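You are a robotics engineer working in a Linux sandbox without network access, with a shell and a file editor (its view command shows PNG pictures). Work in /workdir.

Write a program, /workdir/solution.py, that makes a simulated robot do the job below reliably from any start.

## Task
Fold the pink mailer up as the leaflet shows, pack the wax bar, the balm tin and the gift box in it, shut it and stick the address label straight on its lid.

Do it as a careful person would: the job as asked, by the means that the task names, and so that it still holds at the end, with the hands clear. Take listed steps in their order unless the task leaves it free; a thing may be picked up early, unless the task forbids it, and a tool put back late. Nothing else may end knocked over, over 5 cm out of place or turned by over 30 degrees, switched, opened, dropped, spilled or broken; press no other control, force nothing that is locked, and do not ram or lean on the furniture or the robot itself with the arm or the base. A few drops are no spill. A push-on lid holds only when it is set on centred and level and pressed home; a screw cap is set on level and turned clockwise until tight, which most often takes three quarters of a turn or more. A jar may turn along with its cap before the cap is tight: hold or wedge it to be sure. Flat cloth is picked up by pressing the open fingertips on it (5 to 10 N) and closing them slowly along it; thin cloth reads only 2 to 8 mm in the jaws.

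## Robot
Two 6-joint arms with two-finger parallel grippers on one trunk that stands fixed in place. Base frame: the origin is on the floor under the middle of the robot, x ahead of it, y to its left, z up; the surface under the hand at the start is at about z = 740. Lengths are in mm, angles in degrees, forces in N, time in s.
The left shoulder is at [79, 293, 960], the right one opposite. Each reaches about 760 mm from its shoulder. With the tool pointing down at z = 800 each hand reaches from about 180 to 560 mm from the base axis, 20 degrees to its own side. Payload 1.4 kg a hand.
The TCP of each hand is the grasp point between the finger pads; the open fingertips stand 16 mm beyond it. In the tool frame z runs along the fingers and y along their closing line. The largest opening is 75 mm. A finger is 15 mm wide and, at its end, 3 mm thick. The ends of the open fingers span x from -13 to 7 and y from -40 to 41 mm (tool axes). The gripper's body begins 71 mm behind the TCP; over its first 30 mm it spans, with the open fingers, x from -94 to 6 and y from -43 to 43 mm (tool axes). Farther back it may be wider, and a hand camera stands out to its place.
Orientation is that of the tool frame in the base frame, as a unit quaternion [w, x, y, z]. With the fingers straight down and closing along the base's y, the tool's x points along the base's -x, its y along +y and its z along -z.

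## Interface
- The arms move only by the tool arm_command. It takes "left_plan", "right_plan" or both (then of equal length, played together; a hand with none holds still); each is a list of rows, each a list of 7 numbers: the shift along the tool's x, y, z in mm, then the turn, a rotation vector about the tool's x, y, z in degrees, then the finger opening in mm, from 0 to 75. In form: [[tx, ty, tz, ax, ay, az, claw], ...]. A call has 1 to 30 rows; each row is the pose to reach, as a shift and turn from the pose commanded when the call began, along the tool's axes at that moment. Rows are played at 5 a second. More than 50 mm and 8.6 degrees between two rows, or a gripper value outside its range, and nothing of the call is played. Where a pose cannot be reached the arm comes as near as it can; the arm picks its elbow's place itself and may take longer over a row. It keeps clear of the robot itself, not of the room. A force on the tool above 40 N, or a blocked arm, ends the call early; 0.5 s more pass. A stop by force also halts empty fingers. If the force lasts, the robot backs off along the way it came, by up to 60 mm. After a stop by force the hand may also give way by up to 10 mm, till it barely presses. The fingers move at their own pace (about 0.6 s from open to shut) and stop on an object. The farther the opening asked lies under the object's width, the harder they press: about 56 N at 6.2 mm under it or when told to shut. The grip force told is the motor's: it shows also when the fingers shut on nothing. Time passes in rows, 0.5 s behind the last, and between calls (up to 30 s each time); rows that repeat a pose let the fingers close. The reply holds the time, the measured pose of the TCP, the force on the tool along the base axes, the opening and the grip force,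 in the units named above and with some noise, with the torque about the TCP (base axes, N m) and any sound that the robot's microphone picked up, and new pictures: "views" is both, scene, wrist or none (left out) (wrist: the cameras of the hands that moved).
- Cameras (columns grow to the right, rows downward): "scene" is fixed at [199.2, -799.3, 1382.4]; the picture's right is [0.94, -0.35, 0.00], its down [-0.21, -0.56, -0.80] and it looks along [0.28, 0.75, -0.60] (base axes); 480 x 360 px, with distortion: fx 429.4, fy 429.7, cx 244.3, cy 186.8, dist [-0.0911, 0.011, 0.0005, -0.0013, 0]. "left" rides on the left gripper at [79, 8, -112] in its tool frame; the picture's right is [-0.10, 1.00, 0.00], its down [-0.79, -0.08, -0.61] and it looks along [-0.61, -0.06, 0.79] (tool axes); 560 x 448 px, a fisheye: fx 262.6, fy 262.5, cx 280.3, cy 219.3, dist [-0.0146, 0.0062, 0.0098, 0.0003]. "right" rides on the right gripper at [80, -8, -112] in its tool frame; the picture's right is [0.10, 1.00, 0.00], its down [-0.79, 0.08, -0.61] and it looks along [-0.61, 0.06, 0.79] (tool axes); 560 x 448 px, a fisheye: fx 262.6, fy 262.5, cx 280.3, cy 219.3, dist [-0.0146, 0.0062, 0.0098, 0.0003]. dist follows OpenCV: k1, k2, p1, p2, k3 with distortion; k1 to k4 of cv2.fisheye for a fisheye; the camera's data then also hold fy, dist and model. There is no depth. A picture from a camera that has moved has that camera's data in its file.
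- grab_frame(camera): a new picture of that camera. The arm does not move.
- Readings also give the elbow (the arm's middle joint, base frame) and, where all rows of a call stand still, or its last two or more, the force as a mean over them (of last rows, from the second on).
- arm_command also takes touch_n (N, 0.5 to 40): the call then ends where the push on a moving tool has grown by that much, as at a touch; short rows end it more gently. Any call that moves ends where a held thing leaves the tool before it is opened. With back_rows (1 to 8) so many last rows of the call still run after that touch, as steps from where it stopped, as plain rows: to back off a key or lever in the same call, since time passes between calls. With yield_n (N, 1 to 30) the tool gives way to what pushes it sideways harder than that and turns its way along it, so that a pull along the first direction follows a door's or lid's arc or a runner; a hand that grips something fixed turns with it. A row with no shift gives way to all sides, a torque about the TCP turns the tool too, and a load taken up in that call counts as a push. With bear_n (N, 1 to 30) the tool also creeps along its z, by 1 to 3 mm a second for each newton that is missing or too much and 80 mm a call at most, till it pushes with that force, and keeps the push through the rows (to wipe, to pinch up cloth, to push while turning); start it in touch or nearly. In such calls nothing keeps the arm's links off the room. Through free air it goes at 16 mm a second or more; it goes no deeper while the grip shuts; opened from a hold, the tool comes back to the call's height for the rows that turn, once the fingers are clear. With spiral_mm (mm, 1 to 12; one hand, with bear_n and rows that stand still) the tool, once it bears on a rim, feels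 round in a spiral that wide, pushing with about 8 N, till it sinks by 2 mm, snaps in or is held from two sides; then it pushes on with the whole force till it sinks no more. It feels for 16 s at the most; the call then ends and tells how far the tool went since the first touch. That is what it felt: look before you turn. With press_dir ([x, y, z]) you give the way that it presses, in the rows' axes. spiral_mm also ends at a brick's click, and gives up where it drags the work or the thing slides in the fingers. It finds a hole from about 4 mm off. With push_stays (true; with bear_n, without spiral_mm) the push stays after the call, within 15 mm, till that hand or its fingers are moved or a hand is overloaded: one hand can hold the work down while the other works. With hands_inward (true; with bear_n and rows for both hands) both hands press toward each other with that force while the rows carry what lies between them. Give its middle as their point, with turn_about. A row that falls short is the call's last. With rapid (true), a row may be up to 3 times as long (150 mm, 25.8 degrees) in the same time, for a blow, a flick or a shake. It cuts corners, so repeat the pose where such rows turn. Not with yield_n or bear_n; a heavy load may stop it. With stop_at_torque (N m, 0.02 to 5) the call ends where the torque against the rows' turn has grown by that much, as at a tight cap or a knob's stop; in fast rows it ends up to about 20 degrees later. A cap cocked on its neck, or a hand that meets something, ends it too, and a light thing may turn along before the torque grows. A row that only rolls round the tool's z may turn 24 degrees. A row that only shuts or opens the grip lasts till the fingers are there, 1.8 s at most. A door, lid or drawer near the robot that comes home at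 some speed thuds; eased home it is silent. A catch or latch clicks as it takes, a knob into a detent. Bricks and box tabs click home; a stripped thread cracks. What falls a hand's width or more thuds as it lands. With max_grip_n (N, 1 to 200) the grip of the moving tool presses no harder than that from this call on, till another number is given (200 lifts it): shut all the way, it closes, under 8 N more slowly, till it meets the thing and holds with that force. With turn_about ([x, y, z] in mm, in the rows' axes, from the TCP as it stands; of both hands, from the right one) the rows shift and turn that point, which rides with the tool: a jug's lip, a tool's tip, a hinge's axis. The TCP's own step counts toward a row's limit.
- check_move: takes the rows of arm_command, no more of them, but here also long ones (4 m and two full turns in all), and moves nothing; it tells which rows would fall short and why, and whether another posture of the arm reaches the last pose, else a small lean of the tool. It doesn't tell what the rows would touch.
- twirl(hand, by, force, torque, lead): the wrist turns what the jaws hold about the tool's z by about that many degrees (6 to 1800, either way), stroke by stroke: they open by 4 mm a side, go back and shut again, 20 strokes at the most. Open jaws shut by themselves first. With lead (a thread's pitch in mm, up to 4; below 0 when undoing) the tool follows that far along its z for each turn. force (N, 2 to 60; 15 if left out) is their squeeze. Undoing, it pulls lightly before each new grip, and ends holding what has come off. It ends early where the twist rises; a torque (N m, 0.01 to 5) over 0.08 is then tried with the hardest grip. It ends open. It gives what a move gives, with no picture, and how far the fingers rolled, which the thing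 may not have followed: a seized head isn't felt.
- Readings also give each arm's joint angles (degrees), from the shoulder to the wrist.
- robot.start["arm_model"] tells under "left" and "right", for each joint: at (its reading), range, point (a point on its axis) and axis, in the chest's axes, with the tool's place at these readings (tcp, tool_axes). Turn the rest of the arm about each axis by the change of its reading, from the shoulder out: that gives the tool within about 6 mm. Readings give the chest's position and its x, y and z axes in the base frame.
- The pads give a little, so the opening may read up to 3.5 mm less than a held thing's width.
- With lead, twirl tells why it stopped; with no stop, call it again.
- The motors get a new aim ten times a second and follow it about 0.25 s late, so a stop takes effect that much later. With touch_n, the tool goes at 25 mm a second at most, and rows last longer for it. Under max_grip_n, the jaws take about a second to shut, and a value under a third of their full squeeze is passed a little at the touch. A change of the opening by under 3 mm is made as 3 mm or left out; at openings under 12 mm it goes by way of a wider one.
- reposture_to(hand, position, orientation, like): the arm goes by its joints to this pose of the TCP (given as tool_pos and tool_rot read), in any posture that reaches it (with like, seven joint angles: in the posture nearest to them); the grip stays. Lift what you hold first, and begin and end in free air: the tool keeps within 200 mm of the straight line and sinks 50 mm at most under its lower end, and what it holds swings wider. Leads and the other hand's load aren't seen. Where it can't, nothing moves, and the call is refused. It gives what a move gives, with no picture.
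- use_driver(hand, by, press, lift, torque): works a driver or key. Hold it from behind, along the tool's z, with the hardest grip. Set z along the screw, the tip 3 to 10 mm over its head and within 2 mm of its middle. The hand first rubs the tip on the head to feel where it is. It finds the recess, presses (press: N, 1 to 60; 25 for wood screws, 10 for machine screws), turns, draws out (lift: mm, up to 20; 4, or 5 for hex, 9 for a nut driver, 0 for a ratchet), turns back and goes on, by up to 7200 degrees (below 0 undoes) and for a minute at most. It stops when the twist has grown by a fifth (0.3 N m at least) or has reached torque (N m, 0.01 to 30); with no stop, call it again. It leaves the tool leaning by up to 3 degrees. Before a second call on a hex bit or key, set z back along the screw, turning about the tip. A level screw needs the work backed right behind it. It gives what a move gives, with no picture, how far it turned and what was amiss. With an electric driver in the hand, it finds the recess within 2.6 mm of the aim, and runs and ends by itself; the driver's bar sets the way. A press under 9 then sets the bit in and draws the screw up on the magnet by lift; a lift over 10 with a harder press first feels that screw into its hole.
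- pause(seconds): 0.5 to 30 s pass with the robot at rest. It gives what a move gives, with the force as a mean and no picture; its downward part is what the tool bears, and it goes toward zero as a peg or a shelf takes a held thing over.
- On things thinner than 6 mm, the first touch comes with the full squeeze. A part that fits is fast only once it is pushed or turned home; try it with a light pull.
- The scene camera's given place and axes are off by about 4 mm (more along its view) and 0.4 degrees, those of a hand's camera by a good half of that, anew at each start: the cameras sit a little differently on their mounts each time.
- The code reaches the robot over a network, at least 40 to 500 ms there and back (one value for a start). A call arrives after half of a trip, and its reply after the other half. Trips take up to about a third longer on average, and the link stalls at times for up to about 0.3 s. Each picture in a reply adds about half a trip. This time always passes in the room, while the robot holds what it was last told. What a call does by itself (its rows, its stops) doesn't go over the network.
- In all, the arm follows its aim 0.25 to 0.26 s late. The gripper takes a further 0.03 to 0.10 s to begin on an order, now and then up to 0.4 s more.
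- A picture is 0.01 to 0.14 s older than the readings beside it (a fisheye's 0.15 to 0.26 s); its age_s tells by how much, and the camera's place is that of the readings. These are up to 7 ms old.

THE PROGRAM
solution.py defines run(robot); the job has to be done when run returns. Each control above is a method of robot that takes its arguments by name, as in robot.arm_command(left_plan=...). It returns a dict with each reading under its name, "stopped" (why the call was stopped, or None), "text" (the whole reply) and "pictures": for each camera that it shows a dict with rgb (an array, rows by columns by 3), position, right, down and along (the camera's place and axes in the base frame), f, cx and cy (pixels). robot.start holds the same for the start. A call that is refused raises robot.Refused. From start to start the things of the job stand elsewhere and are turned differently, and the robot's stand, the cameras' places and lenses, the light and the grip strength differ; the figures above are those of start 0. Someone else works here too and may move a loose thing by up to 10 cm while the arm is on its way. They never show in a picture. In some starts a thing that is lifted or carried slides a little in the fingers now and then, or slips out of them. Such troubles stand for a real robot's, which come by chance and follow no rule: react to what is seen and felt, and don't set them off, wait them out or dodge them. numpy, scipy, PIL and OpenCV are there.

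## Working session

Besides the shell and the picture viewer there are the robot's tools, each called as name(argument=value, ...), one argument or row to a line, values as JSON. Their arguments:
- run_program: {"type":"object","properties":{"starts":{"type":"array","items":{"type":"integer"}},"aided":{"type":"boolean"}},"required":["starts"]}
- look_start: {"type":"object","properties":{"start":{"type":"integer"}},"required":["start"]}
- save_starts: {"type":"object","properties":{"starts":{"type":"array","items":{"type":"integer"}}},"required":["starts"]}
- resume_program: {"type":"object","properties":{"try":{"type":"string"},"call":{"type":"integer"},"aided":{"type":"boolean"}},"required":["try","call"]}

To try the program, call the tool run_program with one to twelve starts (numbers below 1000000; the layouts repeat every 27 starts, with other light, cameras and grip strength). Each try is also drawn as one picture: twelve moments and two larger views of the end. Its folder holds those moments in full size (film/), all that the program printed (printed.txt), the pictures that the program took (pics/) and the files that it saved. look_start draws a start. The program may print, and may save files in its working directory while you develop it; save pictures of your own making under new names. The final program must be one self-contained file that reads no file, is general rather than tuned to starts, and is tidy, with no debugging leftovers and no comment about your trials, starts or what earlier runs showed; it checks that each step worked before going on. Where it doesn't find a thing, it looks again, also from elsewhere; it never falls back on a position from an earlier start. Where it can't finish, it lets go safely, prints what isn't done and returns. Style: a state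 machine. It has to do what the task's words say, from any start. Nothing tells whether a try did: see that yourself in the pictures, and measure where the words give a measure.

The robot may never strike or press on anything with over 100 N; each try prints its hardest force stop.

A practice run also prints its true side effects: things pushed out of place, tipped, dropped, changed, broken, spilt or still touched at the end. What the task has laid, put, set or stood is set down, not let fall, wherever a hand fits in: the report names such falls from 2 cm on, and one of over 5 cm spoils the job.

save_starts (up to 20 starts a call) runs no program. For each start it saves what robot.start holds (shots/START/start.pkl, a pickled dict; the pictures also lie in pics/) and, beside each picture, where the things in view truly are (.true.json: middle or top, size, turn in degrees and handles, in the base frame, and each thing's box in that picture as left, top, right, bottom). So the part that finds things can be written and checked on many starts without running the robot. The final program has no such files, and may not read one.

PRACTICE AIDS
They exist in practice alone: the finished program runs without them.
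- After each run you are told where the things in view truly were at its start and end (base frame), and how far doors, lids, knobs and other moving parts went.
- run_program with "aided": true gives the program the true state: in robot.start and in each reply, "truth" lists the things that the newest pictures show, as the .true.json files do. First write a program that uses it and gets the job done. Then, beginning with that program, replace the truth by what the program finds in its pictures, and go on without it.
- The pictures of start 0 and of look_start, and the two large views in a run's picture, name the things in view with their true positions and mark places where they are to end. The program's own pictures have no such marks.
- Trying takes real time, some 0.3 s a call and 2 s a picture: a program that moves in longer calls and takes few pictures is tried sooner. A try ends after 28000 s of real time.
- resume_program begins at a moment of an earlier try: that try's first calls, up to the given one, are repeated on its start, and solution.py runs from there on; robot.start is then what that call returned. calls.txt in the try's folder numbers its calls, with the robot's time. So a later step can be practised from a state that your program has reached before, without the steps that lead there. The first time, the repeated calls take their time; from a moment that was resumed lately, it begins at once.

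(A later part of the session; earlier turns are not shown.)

View /workdir/v/a.png

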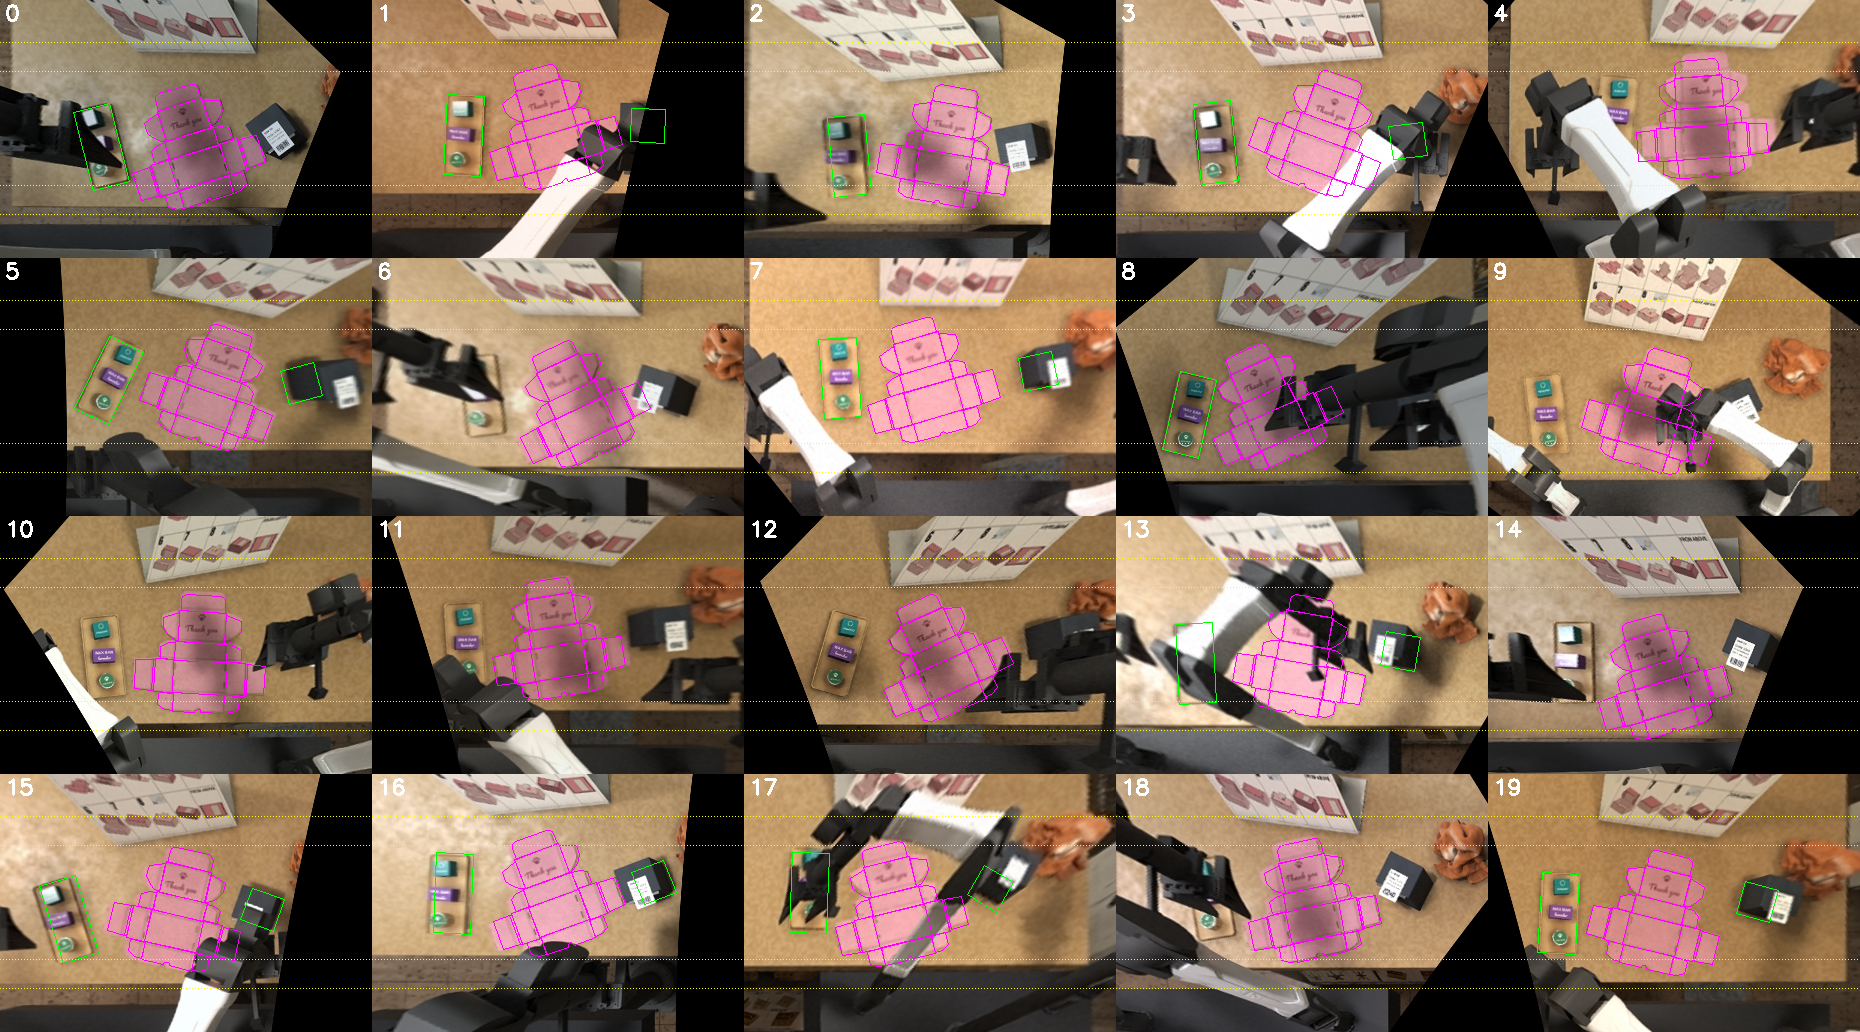

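```bash
cd /workdir && ls -la . src dev exp && wc -l src/* dev/*
```

```text
.:
total 88
drwxr-xr-x 10 agent agent  4096 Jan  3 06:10 .
drwxr-xr-x 22 root  root   4096 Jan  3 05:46 ..
drwxr-xr-x  2 agent agent  4096 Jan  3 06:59 dev
drwxr-xr-x  2 agent agent  4096 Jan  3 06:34 exp
drwxr-xr-x  2 agent agent  4096 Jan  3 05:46 pics
drwxr-xr-x 21 agent agent  4096 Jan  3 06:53 runs
drwxr-xr-x 22 agent agent  4096 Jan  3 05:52 shots
-rw-r--r--  1 agent agent 45736 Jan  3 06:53 solution.py
drwxr-xr-x  2 agent agent  4096 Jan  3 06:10 src
drwxr-xr-x  3 agent agent  4096 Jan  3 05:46 start0
drwxr-xr-x  2 agent agent  4096 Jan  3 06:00 v

dev:
total 70816
drwxr-xr-x  2 agent agent     4096 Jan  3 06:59 .
drwxr-xr-x 10 agent agent     4096 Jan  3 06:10 ..
-rwxr-xr-x  1 agent agent      579 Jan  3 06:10 build.py
-rw-r--r--  1 agent agent 72407050 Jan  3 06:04 cal.pkl
-rw-r--r--  1 agent agent     1018 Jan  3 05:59 cam0.py
-rw-r--r--  1 agent agent     3339 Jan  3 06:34 devlib.py
-rw-r--r--  1 agent agent     4493 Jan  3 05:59 flat0.py
-rw-r--r--  1 agent agent     2081 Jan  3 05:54 kin0.py
-rwxr-xr-x  1 agent agent      210 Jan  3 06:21 last.sh
-rw-r--r--  1 agent agent      467 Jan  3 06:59 layouts.py
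-rw-r--r--  1 agent agent      671 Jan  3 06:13 lib.py
-rw-r--r--  1 agent agent     1386 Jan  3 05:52 lib0.py
-rwxr-xr-x  1 agent agent      625 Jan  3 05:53 mont.py
-rw-r--r--  1 agent agent      831 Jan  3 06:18 plot.py
-rw-r--r--  1 agent agent      545 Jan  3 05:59 t1.py
-rw-r--r--  1 agent agent      217 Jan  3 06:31 t10.py
-rw-r--r--  1 agent agent     1348 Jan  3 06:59 t11.py
-rw-r--r--  1 agent agent     1931 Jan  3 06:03 t2.py
-rw-r--r--  1 agent agent     1744 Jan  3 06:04 t3.py
-rw-r--r--  1 agent agent     1278 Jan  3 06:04 t4.py
-rw-r--r--  1 agent agent     1397 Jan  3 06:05 t5.py
-rw-r--r--  1 agent agent      592 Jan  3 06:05 t6.py
-rw-r--r--  1 agent agent     1953 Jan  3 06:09 t7.py
-rw-r--r--  1 agent agent      866 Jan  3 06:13 t8.py
-rw-r--r--  1 agent agent      832 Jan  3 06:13 t9.py

exp:
total 28
drwxr-xr-x  2 agent agent 4096 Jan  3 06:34 .
drwxr-xr-x 10 agent agent 4096 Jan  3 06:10 ..
-rw-r--r--  1 agent agent 1085 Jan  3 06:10 e1.py
-rw-r--r--  1 agent agent  715 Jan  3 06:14 e2.py
-rw-r--r--  1 agent agent  877 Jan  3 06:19 e3.py
-rw-r--r--  1 agent agent 1094 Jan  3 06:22 e4.py
-rw-r--r--  1 agent agent 1002 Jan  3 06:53 e5.py

src:
total 56
drwxr-xr-x  2 agent agent 4096 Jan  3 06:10 .
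drwxr-xr-x 10 agent agent 4096 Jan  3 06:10 ..
-rw-r--r--  1 agent agent 2132 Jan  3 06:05 10_geom.py
-rw-r--r--  1 agent agent 4640 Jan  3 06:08 15_view.py
-rw-r--r--  1 agent agent 9143 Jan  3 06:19 20_arm.py
-rw-r--r--  1 agent agent 9075 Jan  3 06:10 30_mailer.py
-rw-r--r--  1 agent agent 6801 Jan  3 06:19 40_motion.py
-rw-r--r--  1 agent agent 2590 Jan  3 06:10 50_job.py
      94 src/10_geom.py
      98 src/15_view.py
     181 src/20_arm.py
     203 src/30_mailer.py
     133 src/40_motion.py
      54 src/50_job.py
       9 dev/build.py
  123130 dev/cal.pkl
      17 dev/cam0.py
      60 dev/devlib.py
      77 dev/flat0.py
      46 dev/kin0.py
       4 dev/last.sh
      10 dev/layouts.py
      14 dev/lib.py
      23 dev/lib0.py
      14 dev/mont.py
       9 dev/plot.py
      11 dev/t1.py
       2 dev/t10.py
      19 dev/t11.py
      29 dev/t2.py
      29 dev/t3.py
      16 dev/t4.py
      23 dev/t5.py
       9 dev/t6.py
      35 dev/t7.py
      15 dev/t8.py
      14 dev/t9.py
  124378 total
```

```bash
cd /workdir && cat src/10_geom.py src/15_view.py src/20_arm.py
```

```text
import itertools

import cv2
import numpy as np
from scipy.ndimage import map_coordinates
from scipy.spatial.transform import Rotation

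# ---------------------------------------------------------------- geometry
# Lengths are in mm and angles in degrees; a pose is a 4 x 4 matrix.

X, Y, Z = np.eye(3)
TABLE_Z = 740.0


def unit(v):
    v = np.asarray(v, float)
    return v / (np.linalg.norm(v, axis=-1, keepdims=True) + 1e-12)


def sin(a):
    return np.sin(np.radians(a))


def cos(a):
    return np.cos(np.radians(a))


def atan2(y, x):
    return np.degrees(np.arctan2(y, x))


def wrap(a, period=360.0):
    return (a + period / 2) % period - period / 2


def rotation(vector):
    return Rotation.from_rotvec(np.radians(vector)).as_matrix()


def rotation_vector(matrix):
    return np.degrees(Rotation.from_matrix(matrix[..., :3, :3]).as_rotvec())


def pose(position=(0, 0, 0), axes=np.eye(3)):
    result = np.eye(4)
    result[:3, :3] = axes
    result[:3, 3] = position
    return result


def shift(x=0.0, y=0.0, z=0.0):
    return pose((x, y, z))


def turn(axis, angle, about=(0, 0, 0)):
    """The turn by an angle about an axis through a point."""
    x, y, z = axis
    k = np.array([[0, -z, y], [z, 0, -x], [-y, x, 0]])
    axes = np.eye(3) + sin(angle) * k + (1 - cos(angle)) * k @ k
    return pose(about - axes @ about, axes)


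def inverse(p):
    return np.linalg.inv(p)


def apply(p, points):
    return np.asarray(points, float) @ p[:3, :3].T + p[:3, 3]


def nudge(six):
    """The pose of a shift and a rotation vector."""
    return pose(six[:3], rotation(six[3:]))


def difference(a, b):
    """Shift and rotation vector that lead from pose a to pose b, in a's axes."""
    d = inverse(a) @ b
    return np.concatenate([d[..., :3, 3], rotation_vector(d)], -1)


def heading(p):
    return atan2(p[1, 0], p[0, 0])


def on_table(x, y, yaw, z=TABLE_Z):
    return shift(x, y, z) @ turn(Z, yaw)


def steps(first, last, size):
    """Evenly spaced values after first, up to and with last."""
    count = max(1, int(np.ceil(abs(last - first) / size)))
    return np.linspace(first, last, count + 1)[1:]


# ---------------------------------------------------------------- pictures

class View:
    """A picture with the lens and the pose of its camera."""

    def __init__(self, picture):
        self.rgb = np.asarray(picture["rgb"], np.float32)
        u, _, v = np.linalg.svd(np.array([picture["right"], picture["down"], picture["along"]], float).T)
        self.pose = pose(picture["position"], u @ v)
        self.focal = np.array([picture["f"], picture.get("fy", picture["f"])])
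        self.centre = np.array([picture["cx"], picture["cy"]])
        self.k = np.r_[np.asarray(picture.get("dist", []), float), np.zeros(5)]
        self.fisheye = picture.get("model") == "fisheye"
        red, green, blue = np.moveaxis(self.rgb, -1, 0)
        self.light = (red + green + blue) / 3
        self.pink = (red + blue - 2 * green) / (3 * self.light + 30)

    def lens(self, points):
        """Pixels of points given in the camera's frame."""
        k = self.k
        if self.fisheye:
            radius = np.hypot(points[..., 0], points[..., 1]) + 1e-9
            angle = np.arctan2(radius, points[..., 2])
            s = np.minimum(angle, 1.6)**2
            gain = angle * (1 + s * (k[0] + s * (k[1] + s * (k[2] + s * k[3])))) / radius
            return points[..., :2] * gain[..., None] * self.focal + self.centre
        x, y = np.moveaxis(points[..., :2] / np.maximum(points[..., 2:], 1e-3), -1, 0)
        s = np.minimum(x * x + y * y, 2)
        gain = 1 + s * (k[0] + s * (k[1] + s * k[4]))
        return np.stack([x * gain + 2 * k[2] * x * y + k[3] * (s + 2 * x * x),
                         y * gain + 2 * k[3] * x * y + k[2] * (s + 2 * y * y)], -1) * self.focal + self.centre

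    def project(self, points):
        return self.lens((np.asarray(points, float) - self.pose[:3, 3]) @ self.pose[:3, :3])

    def rays(self, pixels):
        """Directions in the base frame that pixels look along."""
        guess = (np.asarray(pixels, float) - self.centre) / self.focal
        for _ in range(8):
            if self.fisheye:
                angle = np.linalg.norm(guess, axis=-1, keepdims=True) + 1e-9
                ray = np.concatenate([guess * np.sin(angle) / angle, np.cos(angle)], -1)
            else:
                ray = np.concatenate([guess, np.ones_like(guess[..., :1])], -1)
            guess = guess + (pixels - self.lens(ray)) / self.focal
        return unit(ray) @ self.pose[:3, :3].T

    def on_plane(self, pixels, z):
        rays = self.rays(pixels)
        return self.pose[:3, 3] + rays * (z - self.pose[2, 3]) / np.minimum(rays[..., 2:], -1e-3)


def sample(image, pixels, outside=np.nan):
    return map_coordinates(image, [pixels[..., 1], pixels[..., 0]], order=1, cval=outside)


def edge_normals(view, points, along, outward):
    """Pixels of points on edges, and the edges' outward normals in the picture."""
    pixels = view.project(points)
    normals = unit(view.project(points + 0.5 * along) - pixels)[:, ::-1] * [1, -1]
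    sign = np.sign(((view.project(points + 0.5 * outward) - pixels) * normals).sum(1))
    return pixels, normals * sign[:, None]


def across(pixels, normals, reach):
    """Pixels at half-pixel steps along the normals."""
    return pixels[:, None] + normals[:, None] * np.arange(-reach - 3, reach + 3.1, 0.5)[:, None]


def fall(profiles):
    """How much the values fall at each place of the profiles."""
    weights = [-0.08, -0.17, -0.27, -0.29, -0.19, 0, 0.19, 0.29, 0.27, 0.17, 0.08]
    count = profiles.shape[1] - 10
    return -np.nan_to_num(sum(w * profiles[:, i:i + count] for i, w in enumerate(weights)))


def strongest(scores):
    """Offset (pixels) and height of the highest peak in each row."""
    before, here, after = scores[:, :-2], scores[:, 1:-1], scores[:, 2:]
    peaks = np.where((here >= before) & (here > after), here, 0)
    at = np.arange(len(scores)), peaks.argmax(1)
    fine = 0.5 * (after[at] - before[at]) / np.maximum(2 * here[at] - before[at] - after[at], 1e-9)
    return (at[1] + np.clip(fine, -1, 1) - (here.shape[1] - 1) / 2) / 2, peaks[at]


def settle(residuals, start, mean, spread, scale, rounds=3):
    """Robust least squares with a prior; gives the values and their information."""
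    x = np.array(start, float)
    prior = 1 / np.asarray(spread, float)**2
    for _ in range(rounds):
        e = residuals(x)
        slopes = np.stack([(residuals(x + d) - e) / 0.01 for d in np.eye(len(x)) * 0.01], 1)
        weighted = slopes.T / (1 + (e / scale)**2)
        information = weighted @ slopes + np.diag(prior)
        x -= np.linalg.solve(information, weighted @ e + prior * (x - mean))
    return x, information


# ---------------------------------------------------------------- one arm

TIP = np.array([3.0, 0.0, 16.0])        # end of the shut fingers, tool frame
DOWN = pose(axes=np.diag([-1.0, 1.0, -1.0]))


def hand_pose(point, yaw=0.0, pitch=0.0, lean=0.0, at=TIP):
    """Tool pose that puts the tool point `at` on `point`.

    At zero angles the fingers point down and the camera looks along +x.
    pitch swings the fingers ahead, lean swings them to the left.
    """
    return (pose(point) @ turn(Z, yaw) @ turn(Y, -pitch) @ turn(X, lean)
            @ DOWN @ pose(-np.asarray(at, float)))


class Arm:
    """Kinematics of an arm, and how its true pose differs from the read one."""

    JOINTS = [0, 1, 3, 4, 5, 6]
    STIFFNESS = np.radians([80, 80, 80, 10, 10, 10])         # N m for each degree
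    PLAY = np.array([0.19, 0.08, 0.02, 0.1, 0.19, 0.2])      # lag behind the motor
    # Errors: joint zeros, flex per N m, base shift and tilt, camera mount.
    ERROR_MEAN = np.r_[0, 0, 0, 1, 0, 0, 0.045, 0.04, 0.6, 0.55, 6, 0, -4, 0, -0.5, np.zeros(6)]
    ERROR_SPREAD = np.r_[1, 1, 1, 3, 3, 3, 0.04, 0.04, 0.3, 0.3, 12, 12, 8, 0.6, 0.6,
                         2.5, 2.5, 2.5, 0.25, 0.25, 0.25]

    def __init__(self, name, start):
        self.name = name
        self.side = 1 if name == "left" else -1
        model = start["arm_model"][name]
        at = np.array(model["at"])[self.JOINTS]
        points = np.array(model["point"])[self.JOINTS] + start["chest position"]
        axes = np.array(model["axis"])[self.JOINTS]
        self.limits = np.array(model["range"])[self.JOINTS]
        self.base = np.r_[points[0, :2], points[1, 2]]
        wrist = points[4] + axes[4] * (axes[4] @ (points[3] - points[4]))
        self.lengths = np.linalg.norm(np.diff([self.base, *points[1:4], wrist], axis=0), axis=1)
        forearm = points[3] - points[2]
        self.crook = at[1] + at[2] - atan2(np.hypot(*forearm[:2]), forearm[2])
        self.to_tcp = np.array(model["tool_axes"]) @ (np.add(model["tcp"], start["chest position"]) - wrist)
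        self.errors = self.ERROR_MEAN.copy()
        self.aim = None                  # the pose that the motors were last told
        self.read(start)
        self.aim = self.reading
        self.wanted = self.q.copy()      # the motor angles that this aim is meant to give
        self.sense = np.zeros(6)         # the way that each joint was last driven
        self.trim = np.zeros(6)
        self.push = np.zeros(3)          # the force that the fingertips are to exert
        self.lags = []                   # lags seen at the ends of free moves
        self.drag, self.sag = np.ones(6), np.zeros(6)
        self.opening = min(self.width, 75.0)
        self.mount = inverse(self.reading) @ View(start["pictures"][name]).pose

    def read(self, reply):
        w, x, y, z = reply[self.name + "_tool_rot"]
        self.reading = pose(reply[self.name + "_tool_pos"], Rotation.from_quat([x, y, z, w]).as_matrix())
        self.q = self.angles(self.reading)
        self.width = reply[self.name + "_grip_width"]
        self.force = np.array(reply[self.name + "_ft_force"])
        self.strain = np.zeros(6) if self.aim is None else self.angles(self.aim) - self.q

    def chain(self, q):
        """Tool pose, and the places of shoulder, elbow and the two wrist joints."""
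        q = np.asarray(q, float)[..., None]
        yaw = -self.side * q[..., 0, :]
        ahead, left = cos(yaw) * X + sin(yaw) * Y, cos(yaw) * Y - sin(yaw) * X
        upper, fore, hand = np.moveaxis(np.cumsum(q[..., 1:4, :], -2), -2, 0)
        links = [ahead] + [sin(a) * ahead + cos(a) * Z for a in (upper, fore - self.crook, hand)]
        places = self.base + np.cumsum([n * link for n, link in zip(self.lengths, links)], 0)
        back = cos(hand) * ahead - sin(hand) * Z
        swing, roll = self.side * (q[..., 4, :] - 90), -self.side * q[..., 5, :]
        z = cos(swing) * links[3] + sin(swing) * left
        across = cos(swing) * left - sin(swing) * links[3]
        tool = np.zeros(q.shape[:-2] + (4, 4))
        tool[..., :3, :3] = np.stack([cos(roll) * back + sin(roll) * across,
                                      cos(roll) * across - sin(roll) * back, z], -1)
        tool[..., :3, 3] = places[3] + tool[..., :3, :3] @ self.to_tcp
        tool[..., 3, 3] = 1
        return tool, places

    def angles(self, tool):
        """Joint angles of a tool pose; out of reach the elbow comes out straight."""
        x, z = tool[..., :3, 0], tool[..., :3, 2]
        wrist = tool[..., :3, 3] - tool[..., :3, :3] @ self.to_tcp - self.base
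        yaw = atan2(wrist[..., 1], wrist[..., 0])

        def split(v):
            return cos(yaw) * v[..., 0] + sin(yaw) * v[..., 1], cos(yaw) * v[..., 1] - sin(yaw) * v[..., 0], v[..., 2]

        z_ahead, z_left, z_up = split(z)
        x_ahead, x_left, x_up = split(x)
        hand = 180 - atan2(z_ahead, -z_up)
        swing = atan2(z_left, np.hypot(z_ahead, z_up))
        roll = atan2(cos(swing) * x_left - sin(swing) * (sin(hand) * x_ahead + cos(hand) * x_up),
                     cos(hand) * x_ahead - sin(hand) * x_up)
        offset, upper, fore, last = self.lengths
        out = split(wrist)[0] - offset - last * sin(hand)
        up = wrist[..., 2] - last * cos(hand)
        bend = np.degrees(np.arccos(np.clip((out**2 + up**2 - upper**2 - fore**2) / (2 * upper * fore), -1, 1)))
        shoulder = atan2(out, up) - atan2(fore * sin(bend), upper + fore * cos(bend))
        elbow = bend + self.crook
        return np.stack([-self.side * yaw, shoulder, elbow, hand - shoulder - elbow,
                         90 + self.side * swing, -self.side * roll], -1)

    def load(self, q):
        """Rough torque of the arm's own weight on the four middle joints (N m)."""
        upper, fore, hand = np.moveaxis(np.cumsum(q[..., 1:4], -1), -1, 0)
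        swing = q[..., 4] - 90
        wrist = sin(hand) * (0.96 + 0.43 * cos(swing))
        elbow = wrist + 4.85 * sin(fore - self.crook)
        return np.stack([elbow + 8.25 * sin(upper), elbow, wrist, 0.43 * cos(hand) * sin(swing)], -1)

    def friction(self, q):
        """How far (degrees) each joint usually lags behind its aim."""
        lag = np.zeros(q.shape) + [0.4, 0.1, 0.1, 0.55, 0.75, 0.6]
        lag[..., 1:5] += [0.135, 0.17, 0.3, 0.3] * np.abs(self.load(q))
        return lag

    def learn_friction(self, moved):
        """After a gentle stop in free air: fit each joint's lag as sense * drag + sag."""
        self.lags.append((self.sense * moved, 1.0 * moved, self.strain / self.friction(self.q)))
        for joint, rows in enumerate(np.transpose(self.lags, (2, 0, 1))):
            rows = np.vstack([rows, (1, 0, 1), (0, 1.5, 0)])
            self.drag[joint], self.sag[joint] = np.linalg.lstsq(rows[:, :2], rows[:, 2], rcond=None)[0]

    def levers(self, q):
        """Torque on each joint (N m) for each newton on the fingertips."""
        tips = self.chain(q[..., None, :] + np.vstack([np.zeros(6), np.eye(6) * 0.01]))[0] @ np.r_[TIP, 1]
        return np.degrees(tips[..., 1:, :3] - tips[..., :1, :3]) / 10

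    def true_pose(self, q, sense=0.0, errors=None):
        e = self.errors if errors is None else errors
        bent = q + e[:6] - self.PLAY * sense
        bent[..., 1:5] += e[6:10] * self.load(q)
        return pose(self.base) @ nudge(np.r_[e[10:15], 0]) @ pose(-self.base) @ self.chain(bent)[0]

    def motor_angles(self, tool):
        """Motor angles that bring the tool truly to a pose."""
        target = tool
        for _ in range(3):
            q = self.angles(target)
            target = self.chain(q)[0] @ inverse(self.true_pose(q)) @ tool
        return self.angles(target)

    def margin(self, tool):
        """How far (degrees) the joints stay from their ends at these poses."""
        q = self.motor_angles(np.asarray(tool))
        ends = np.minimum(q - self.limits[:, 0], self.limits[:, 1] - q).min(-1)
        return np.minimum(ends, q[..., 2] - self.crook - 14)

    @property
    def slack(self):
        return np.clip(self.strain / self.friction(self.q), -1, 1)

    @property
    def tool(self):
        """Where the tool truly is."""
        return self.true_pose(self.q, self.slack)

    @property
    def goal(self):
        """Where the tool was last meant to be."""
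        return self.true_pose(self.wanted)

    @property
    def true_mount(self):
        return pose(self.errors[15:18]) @ self.mount @ pose(axes=rotation(self.errors[18:]))

    def aims(self, q, pushes):
        """Motor aims for a run of wanted angles and forces; each joint is led by its friction."""
        q, pushes = np.vstack([self.wanted, q]), np.vstack([self.push, pushes])
        loaded = q + np.einsum("nji,ni->nj", self.levers(q), pushes) / self.STIFFNESS
        senses = []
        for change in np.diff(loaded, axis=0):
            self.sense = np.clip(self.sense + change / 0.1, -1, 1)
            senses.append(self.sense)
        self.wanted, self.push = q[-1], pushes[-1]
        lead = self.friction(q[1:]) * (self.drag * senses + self.sag) + self.PLAY * senses
        return self.chain(loaded[1:] + self.trim + lead)[0]
```

```bash
cd /workdir && cat src/30_mailer.py src/40_motion.py src/50_job.py
```

```text
# ---------------------------------------------------------------- the mailer
# Its frame lies on the table under the middle of its floor: x runs from the
# front wall to the lid, y to the left. Outlines are those of the flat blank.

CARD = 1.5
HALF_DEPTH, HALF_WIDTH, WALL = 56.5, 93.3, 65.0
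LID_DEPTH, LID_HALF_WIDTH, EAR_AT = 109.1, 81.8, 90.0
SIDES = {1: "left", -1: "right"}


def _panels():
    """name -> (parent, point on the crease, crease axis, outline)."""
    def whole(half):
        return half + [(x, -y) for x, y in half[::-1]]

    rim = HALF_DEPTH + WALL
    lip = rim + LID_DEPTH
    table = {
        "floor": (None, (0, 0), Z, whole([(-HALF_DEPTH, HALF_WIDTH), (HALF_DEPTH, HALF_WIDTH)])),
        "front": ("floor", (-HALF_DEPTH, 0), Y,
                  whole([(-111, 2.5), (-114, 8), (-rim, 10.5), (-rim, EAR_AT), (-HALF_DEPTH, EAR_AT)])),
        "back": ("floor", (HALF_DEPTH, 0), -Y, whole([(HALF_DEPTH, EAR_AT), (rim, EAR_AT)])),
        "lid": ("back", (rim, 0), -Y, whole([(rim, LID_HALF_WIDTH), (lip, LID_HALF_WIDTH)])),
        "tuck": ("lid", (lip, 0), -Y, whole([(lip, 77.4), (270, 77.1), (279, 74.3), (286, 67), (289, 58)])),
    }
    ear = [(58.8, EAR_AT), (59.1, 137.9), (62.6, 141.7), (102.9, 141.7), (117.1, 117), (119.3, EAR_AT)]
    wing = [(123.6, LID_HALF_WIDTH), (124.8, 89), (128.8, 100), (137.3, 112.3), (150.3, 124.6),
            (169.8, 137.5), (204.1, 137.5), (223.7, LID_HALF_WIDTH)]
    for side, name in SIDES.items():
        for part, parent, outline in [
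            ("front ear", "front", [(-x, y) for x, y in ear[::-1]]),
            ("back ear", "back", ear),
            ("wing", "lid", wing),
            ("outer", "floor", [(-57.8, HALF_WIDTH), (-57.8, 158.3), (57.8, 158.3), (57.8, HALF_WIDTH)]),
            ("top", name + " outer", [(-54, 158.3), (-53.8, 165.2), (53.8, 165.2), (54, 158.3)]),
            ("inner", name + " top", [(-53.8, 165.2), (-50.9, 227.2), (50.9, 227.2), (53.8, 165.2)]),
        ]:
            table[f"{name} {part}"] = (parent, (0, side * outline[0][1]), side * X,
                                       [(x, side * y) for x, y in outline][::side])
    return {name: (parent, np.r_[point, CARD / 2], axis, np.array([(x, y, CARD / 2) for x, y in outline]))
            for name, (parent, point, axis, outline) in table.items()}


PANELS = _panels()


def inside(outline, points):
    """Which points lie within a flat outline."""
    x, y = points[..., 0], points[..., 1]
    result = np.zeros(x.shape, bool)
    for a, b in zip(outline, np.roll(outline, 1, 0)):
        if a[1] != b[1]:
            result ^= ((a[1] > y) != (b[1] > y)) & (x < a[0] + (y - a[1]) * (b[0] - a[0]) / (b[1] - a[1]))
    return result


def edge_samples(outline, spacing=4.0):
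    """Points along a clockwise outline, each with its tangent and outward direction."""
    rows = []
    for a, b in zip(outline, np.roll(outline, -1, 0)):
        length, along = np.linalg.norm(b - a), unit(b - a)
        count = int(max(length - 3, 0) / spacing)
        rows += [(a + along * (length / 2 + (i - (count - 1) / 2) * spacing), along, np.cross(Z, along))
                 for i in range(count)]
    return np.array(rows)


def _blank_edge():
    samples = np.vstack([edge_samples(panel[3]) for panel in PANELS.values()])
    for gap in (2, 6):
        beyond = samples[:, 0] + gap * samples[:, 2]
        samples = samples[~np.any([inside(panel[3], beyond) for panel in PANELS.values()], 0)]
    samples[:, 0, 2] = CARD
    return samples


BLANK_EDGE = _blank_edge()


def placed(frame, samples):
    """Edge samples carried to a pose: points, tangents, outward directions."""
    turned = samples @ frame[:3, :3].T
    return turned[:, 0] + frame[:3, 3], turned[:, 1], turned[:, 2]


def panel_poses(frame, angles):
    poses = {"floor": frame}
    for name, (parent, point, axis, _) in PANELS.items():
        if parent:
            poses[name] = poses[parent] @ turn(axis, angles.get(name, 0.0), point)
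    return poses


def pink_mask(view):
    red, _, blue = np.moveaxis(view.rgb, -1, 0)
    return (cv2.GaussianBlur(view.pink, (0, 0), 0.8) > 0.065) & (red > blue) & (blue > 0.5 * red) & (red > 85)


def find_blank(views):
    """Rough pose of the flat blank, and the share of it that was seen."""
    cell, half = 5.0, 64
    xs, ys = np.arange(-200, 1050, cell), np.arange(-750, 750, cell)
    grid = np.stack([*np.meshgrid(xs, ys, indexing="ij"), np.full((len(xs), len(ys)), TABLE_Z)], -1)
    votes = np.zeros(grid.shape[:2], np.float32)
    for view in views:
        votes += sample(np.where(pink_mask(view), 1.0, -1.0 * (view.light > 85)), view.project(grid), 0)
    votes = np.clip(votes, -1, 1)
    best = (-1.0, None)
    for yaw in np.arange(-180, 180, 3.0):
        shape = np.zeros((2 * half + 1, 2 * half + 1), np.float32)
        for panel in PANELS.values():
            corners = apply(turn(Z, yaw), panel[3])[:, 1::-1] / cell + half
            cv2.fillPoly(shape, [np.round(corners).astype(np.int32)], 1)
        _, score, _, (j, i) = cv2.minMaxLoc(cv2.matchTemplate(votes, shape, cv2.TM_CCORR))
        if score / shape.sum() > best[0]:
            best = score / shape.sum(), on_table(xs[i + half], ys[j + half], yaw)
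    return best[::-1]


def pink_edges(view, points, along, outward, reach):
    """Where pink ends near each edge point: pixels, normals and which were found."""
    pixels, normals = edge_normals(view, points, along, outward)
    line = across(pixels, normals, reach)
    light = sample(view.light, line, 0)
    not_the_hand = light[:, 10:] > 0.55 * light[:, :-10]
    offset, height = strongest(fall(sample(view.pink, line)) * not_the_hand * (light[:, :-10] > 60))
    return pixels + normals * offset[:, None], normals, height > 0.055


def camera_over_blank(view, blank):
    """The camera's pose in the flat blank's frame, with a root of its information."""
    for reach in (36, 24, 12, 5, 3):
        points, along, outward = placed(blank, BLANK_EDGE)
        pixels, normals, found = pink_edges(view, points, along, outward, reach)
        local = apply(inverse(view.pose), points[found])

        def misses(six):
            return ((view.lens(apply(inverse(nudge(six)), local)) - pixels[found]) * normals[found]).sum(1)

        six, information = settle(misses, np.zeros(6), 0, [4, 4, 4, 1.5, 1.5, 1.5], reach / 5)
        view.pose = view.pose @ nudge(six)
    if np.sum(np.abs(misses(six)) < 0.7) < 90:
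        return None
    covariance = np.linalg.inv(information) + np.diag([0.4] * 3 + [0.1] * 3)**2
    return inverse(blank) @ view.pose, np.linalg.cholesky(np.linalg.inv(covariance)).T


def finger_edges(opening):
    """Edge samples of the fingers' outer sides, as the hand's camera sees them."""
    rows = [((5.8, 0, 15.2), Y, Z)] * 4 * int(opening < 2)
    for z in np.r_[11:-11:-3, -17:-43:-3]:
        y, slope = (5.28 - 0.18 * z, -0.18) if z > -13 else (2.3 - 0.42 * z, -0.42)
        rows += [((5.8, side * (y + opening / 2), z), (0, side * slope, 1), side * Y) for side in SIDES]
    return np.array(rows, float).transpose(1, 0, 2)


def mount_from_fingers(arm, views):
    """Shift of a hand's camera on its mount, from where the fingers show."""
    x = mean = np.array([0, 0, 0, -2.07])        # the last is the overlap of shut fingers

    def edges(view, x):
        view.pose = pose(x[:3]) @ arm.mount
        return finger_edges(view.opening if view.opening > 2 else min(x[3], 0))

    def misses(x):
        parts = []
        for view, pixels, normals, found in seen:
            points = edges(view, x)[0]
            parts.append(((view.project(points) - pixels) * normals).sum(1)[found])
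        return np.hstack(parts)

    for reach in (12, 8, 4, 3):
        seen = []
        for view in views:
            pixels, normals = edge_normals(view, *edges(view, x))
            offset, height = strongest(-fall(sample(view.light, across(pixels, normals, reach))))
            seen.append((view, pixels + normals * offset[:, None], normals, height > 35))
        x = settle(misses, x, mean, [2.5, 2.5, 2.5, 0.4], reach / 6)[0]
    return x[:3]


def calibrate_arms(arms, sights, mounts, blank):
    """Set the arms' errors from camera poses over the blank; gives its pose and the misfit."""
    size = len(Arm.ERROR_MEAN)

    def misses(x):
        frame = blank @ shift(x[-3], x[-2]) @ turn(Z, x[-1])
        parts = []
        for arm, errors in zip(arms, x[:-3].reshape(-1, size)):
            arm.errors = errors
            parts.append((errors[15:18] - mounts[arm]) / 0.5)
        for view, camera, root in sights:
            expected = view.arm.true_pose(view.q, view.slack) @ view.arm.true_mount
            parts.append(root @ difference(frame @ camera, expected))
        return np.hstack(parts)

    mean = np.r_[Arm.ERROR_MEAN, Arm.ERROR_MEAN, 0, 0, 0]
    spread = np.r_[Arm.ERROR_SPREAD, Arm.ERROR_SPREAD, 50, 50, 20]
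    x = settle(misses, mean, mean, spread, 1000, 2)[0]
    x = settle(misses, x, mean, spread, 4, 2)[0]
    return blank @ shift(x[-3], x[-2]) @ turn(Z, x[-1]), np.sqrt(np.mean(misses(x)**2))


# ---------------------------------------------------------------- moving

class Trouble(Exception):
    """A step did not go as it should."""


def line(first, last, stride=25.0, twist=5.0):
    """Poses after first that take the fingertips straight to last."""
    a, b = first @ pose(TIP), last @ pose(TIP)
    six = difference(a, b)
    count = max(np.linalg.norm(six[:3]) / stride, np.linalg.norm(six[3:]) / twist, 1e-6)
    return [a @ nudge(six * part) @ pose(-TIP) for part in steps(0, 1, 1 / count)]


def route(poses, stride=25.0, twist=5.0):
    return [p for a, b in zip(poses, poses[1:]) for p in line(a, b, stride, twist)]


def eased(first, run):
    """The run of joint angles, slowed down toward its end."""
    run = np.vstack([first, run])
    left = np.r_[np.cumsum(np.abs(np.diff(run, axis=0) / [1, 1, 1, 2, 2, 2]).max(1)[::-1] + 1e-6)[::-1], 0]
    marks = [0.0]
    while marks[-1] < left[0]:
        row_before = np.interp(np.interp(-marks[-1], -left, range(len(run))) - 1, range(len(run)), left)
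        marks.append(min(row_before, marks[-1] + 0.15 + np.sqrt(1.2 * marks[-1])))
    return np.transpose([np.interp(-np.array(marks[-2::-1]), -left, joint) for joint in run.T])


class Hands:
    """Moves both arms to true poses and takes pictures."""

    def __init__(self, robot):
        self.robot = robot
        self.left, self.right = self.arms = [Arm(name, robot.start) for name in ("left", "right")]
        self.reply = robot.start

    def call(self, control, **arguments):
        self.reply = getattr(self.robot, control)(**arguments)
        for arm in self.arms:
            arm.read(self.reply)
        return self.reply

    def look(self, arm):
        view = View(self.robot.grab_frame(camera=arm.name)["pictures"][arm.name])
        view.arm, view.q, view.slack, view.opening = arm, arm.q, arm.slack, arm.width
        view.told_mount = inverse(arm.reading) @ view.pose
        view.pose = arm.tool @ arm.true_mount
        return view

    def reposture(self, arm, tool):
        """Go to a pose by the joints; after this the arm's aim is known exactly."""
        q = arm.motor_angles(tool)
        arm.aim = arm.chain(q)[0]
        arm.wanted, arm.sense, arm.trim, arm.push = q, np.zeros(6), np.zeros(6), np.zeros(3)
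        x, y, z, w = Rotation.from_matrix(arm.aim[:3, :3]).as_quat().tolist()
        self.call("reposture_to", hand=arm.name, position=arm.aim[:3, 3].tolist(),
                  orientation=[w, x, y, z], like=np.insert(q, 2, 0).tolist())

    def drive(self, plans, openings=None, pushes=None, **options):
        """Play runs of motor angles, openings and forces, five a second."""
        openings = {arm: np.atleast_1d(run) for arm, run in (openings or {}).items()}
        pushes = {arm: np.atleast_2d(run) for arm, run in (pushes or {}).items()}
        count = max(len(run) for runs in (plans, openings, pushes) for run in runs.values())

        def padded(run):
            return np.asarray(run, float)[np.minimum(np.arange(count), len(run) - 1)]

        tracks = {}
        for arm in {**plans, **openings, **pushes}:
            q = np.clip(padded(plans.get(arm, [arm.wanted])), arm.limits[:, 0] + 3, arm.limits[:, 1] - 3)
            tracks[arm] = ([arm.aim, *arm.aims(q, padded(pushes.get(arm, [arm.push])))],
                           padded(openings.get(arm, [arm.opening])))
        rows = []
        for i in range(count):
            sixes = {arm: difference(aims[i], aims[i + 1]) for arm, (aims, _) in tracks.items()}
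            size = max(max(np.linalg.norm(s[:3]) / 48, np.linalg.norm(s[3:]) / 8, 1e-6) for s in sixes.values())
            rows += [{arm: (aims[i] @ nudge(sixes[arm] * part), widths[i]) for arm, (aims, widths) in tracks.items()}
                     for part in steps(0, 1, 1 / size)]
        while rows:
            turns = [max(np.linalg.norm(difference(arm.aim, row[arm][0])[3:]) for arm in row) for row in rows[:30]]
            count = np.sum(np.maximum.accumulate(turns) < 160)
            part, rows = rows[:count], rows[count:]
            arguments = {arm.name + "_plan": [[*difference(arm.aim, row[arm][0]).tolist(), float(row[arm][1])]
                                              for row in part] for arm in tracks}
            for arm in tracks:
                arm.aim, arm.opening = part[-1][arm]
            reply = self.call("arm_command", **arguments, **options)
            if reply["stopped"] or "short by" in reply["text"]:
                for arm in tracks:
                    self.reposture(arm, arm.tool)
                raise Trouble(f"the arm was stopped: {reply['stopped'] or 'out of reach'}")

    def play(self, paths, openings=None, pushes=None, **options):
        """Play lists of true tool poses."""
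        plans = {arm: eased(arm.wanted, arm.motor_angles(np.array(path))) for arm, path in paths.items()}
        self.drive(plans, openings, pushes, **options)

    def move(self, arm, *poses, opening=None, push=(0, 0, 0), stride=20.0, twist=5.0, **options):
        """Take one hand through poses along straight lines."""
        self.play({arm: route([arm.goal, *poses], stride, twist)},
                  None if opening is None else {arm: opening}, {arm: push}, **options)

    def swing(self, targets, openings=None):
        """Take hands to poses through free air, by the joints."""
        plans, changes = {}, {}
        for arm, tool in targets.items():
            change = changes[arm] = arm.motor_angles(tool) - arm.wanted
            size = np.abs(change / [4, 4, 5, 6, 6, 7]).max() + 1e-6
            plans[arm] = eased(arm.wanted, [arm.wanted + change * part for part in steps(0, 1, 1 / size)])
            arm.trim = np.zeros(6)
        self.drive(plans, openings, {arm: (0, 0, 0) for arm in targets})
        for arm, change in changes.items():
            arm.learn_friction(np.abs(change) > 4)

    def refine(self, arm, tolerance=1.2, tries=3):
        """In free air: trim the aim until the fingertips are where they should be."""
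        for _ in range(tries):
            if np.linalg.norm(apply(arm.tool, TIP) - apply(arm.goal, TIP)) < tolerance:
                break
            miss = arm.wanted - (arm.q - arm.PLAY * arm.slack)
            off, onward = np.abs(miss) > [0.08, 0.1, 0.12, 0.15, 0.2, 0.4], miss * arm.sense > 0.9 * np.abs(miss)
            arm.trim = np.where(off, np.where(onward, arm.trim + miss, -0.7 * (arm.trim + miss)), arm.trim)
            arm.sense = np.where(off, np.sign(miss), arm.sense)
            self.drive({arm: [arm.wanted]})

    def press(self, arm, force):
        """Build up a force on what the fingertips touch."""
        self.drive({}, pushes={arm: np.linspace(arm.push, force, 4)[1:]})

    def grip(self, arm, opening, **options):
        self.drive({}, {arm: [opening] * 2}, **options)

# ---------------------------------------------------------------- the job

class Base(Hands):

    def __init__(self, robot):
        super().__init__(robot)
        self.box = None
        self.angles = {}

    def rest_pose(self, arm):
        return hand_pose((330, arm.side * 400, 930), arm.side * 10, 10)

    def find_mailer(self):
        views = [View(self.robot.start["pictures"]["scene"])]
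        for arm in sorted(self.arms, key=lambda arm: arm.side * arm.reading[1, 3]):
            self.reposture(arm, hand_pose((310, arm.side * 170, 950), -arm.side * 35, 5))
        views += [self.look(arm) for arm in self.arms]
        self.box, share = find_blank(views)
        log('blank', self.box[:3, 3], heading(self.box), share)

    def calibrate(self):
        sights, mounts = [], {}
        for arm, other in (self.arms, self.arms[::-1]):
            views = []
            for i, (x, y, z, yaw, pitch, lean) in enumerate([
                    (-40, 130, 130, -30, 0, 0), (-80, 20, 110, 15, 20, -20), (-30, -20, 70, -45, 5, 10),
                    (60, 30, 120, -110, 25, 20), (130, 90, 80, -130, 0, 25), (40, 60, 60, -60, 35, -5),
                    (-100, 60, 70, -20, -10, -10), (10, 150, 70, -85, 15, 0)]):
                s = arm.side
                tool = hand_pose(self.box[:3, 3] + (x, s * y, z), s * yaw, pitch, s * lean)
                tool = self.reachable(arm, tool)
                self.swing({arm: tool, other: self.rest_pose(other)}, {arm: 0 if i % 3 == 2 else 75})
                view = self.look(arm)
                views.append(view)
                fit = camera_over_blank(view, self.box)
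                if fit:
                    sights.append((view, *fit))
            arm.mount = arm.mount @ nudge(np.mean([difference(arm.mount, view.told_mount) for view in views], 0))
            mounts[arm] = mount_from_fingers(arm, views)
            self.move(arm, shift(z=70) @ arm.goal)
        self.box, misfit = calibrate_arms(self.arms, sights, mounts, self.box)
        log('calibrated', len(sights), misfit, self.box[:3, 3], heading(self.box))
        for arm in self.arms:
            log(arm.errors, mounts[arm])

    def reachable(self, arm, tool, about=TIP, margin=6.0):
        """The pose, with the fingers swung away from the shoulder as far as the reach asks."""
        point = apply(tool, about)
        axis = unit(np.cross(point - arm.base, Z))
        options = np.array([turn(axis, angle, point) @ tool for angle in range(0, 60, 2)])
        margins = arm.margin(options)
        return options[np.argmax(np.minimum(margins, margin))]
```

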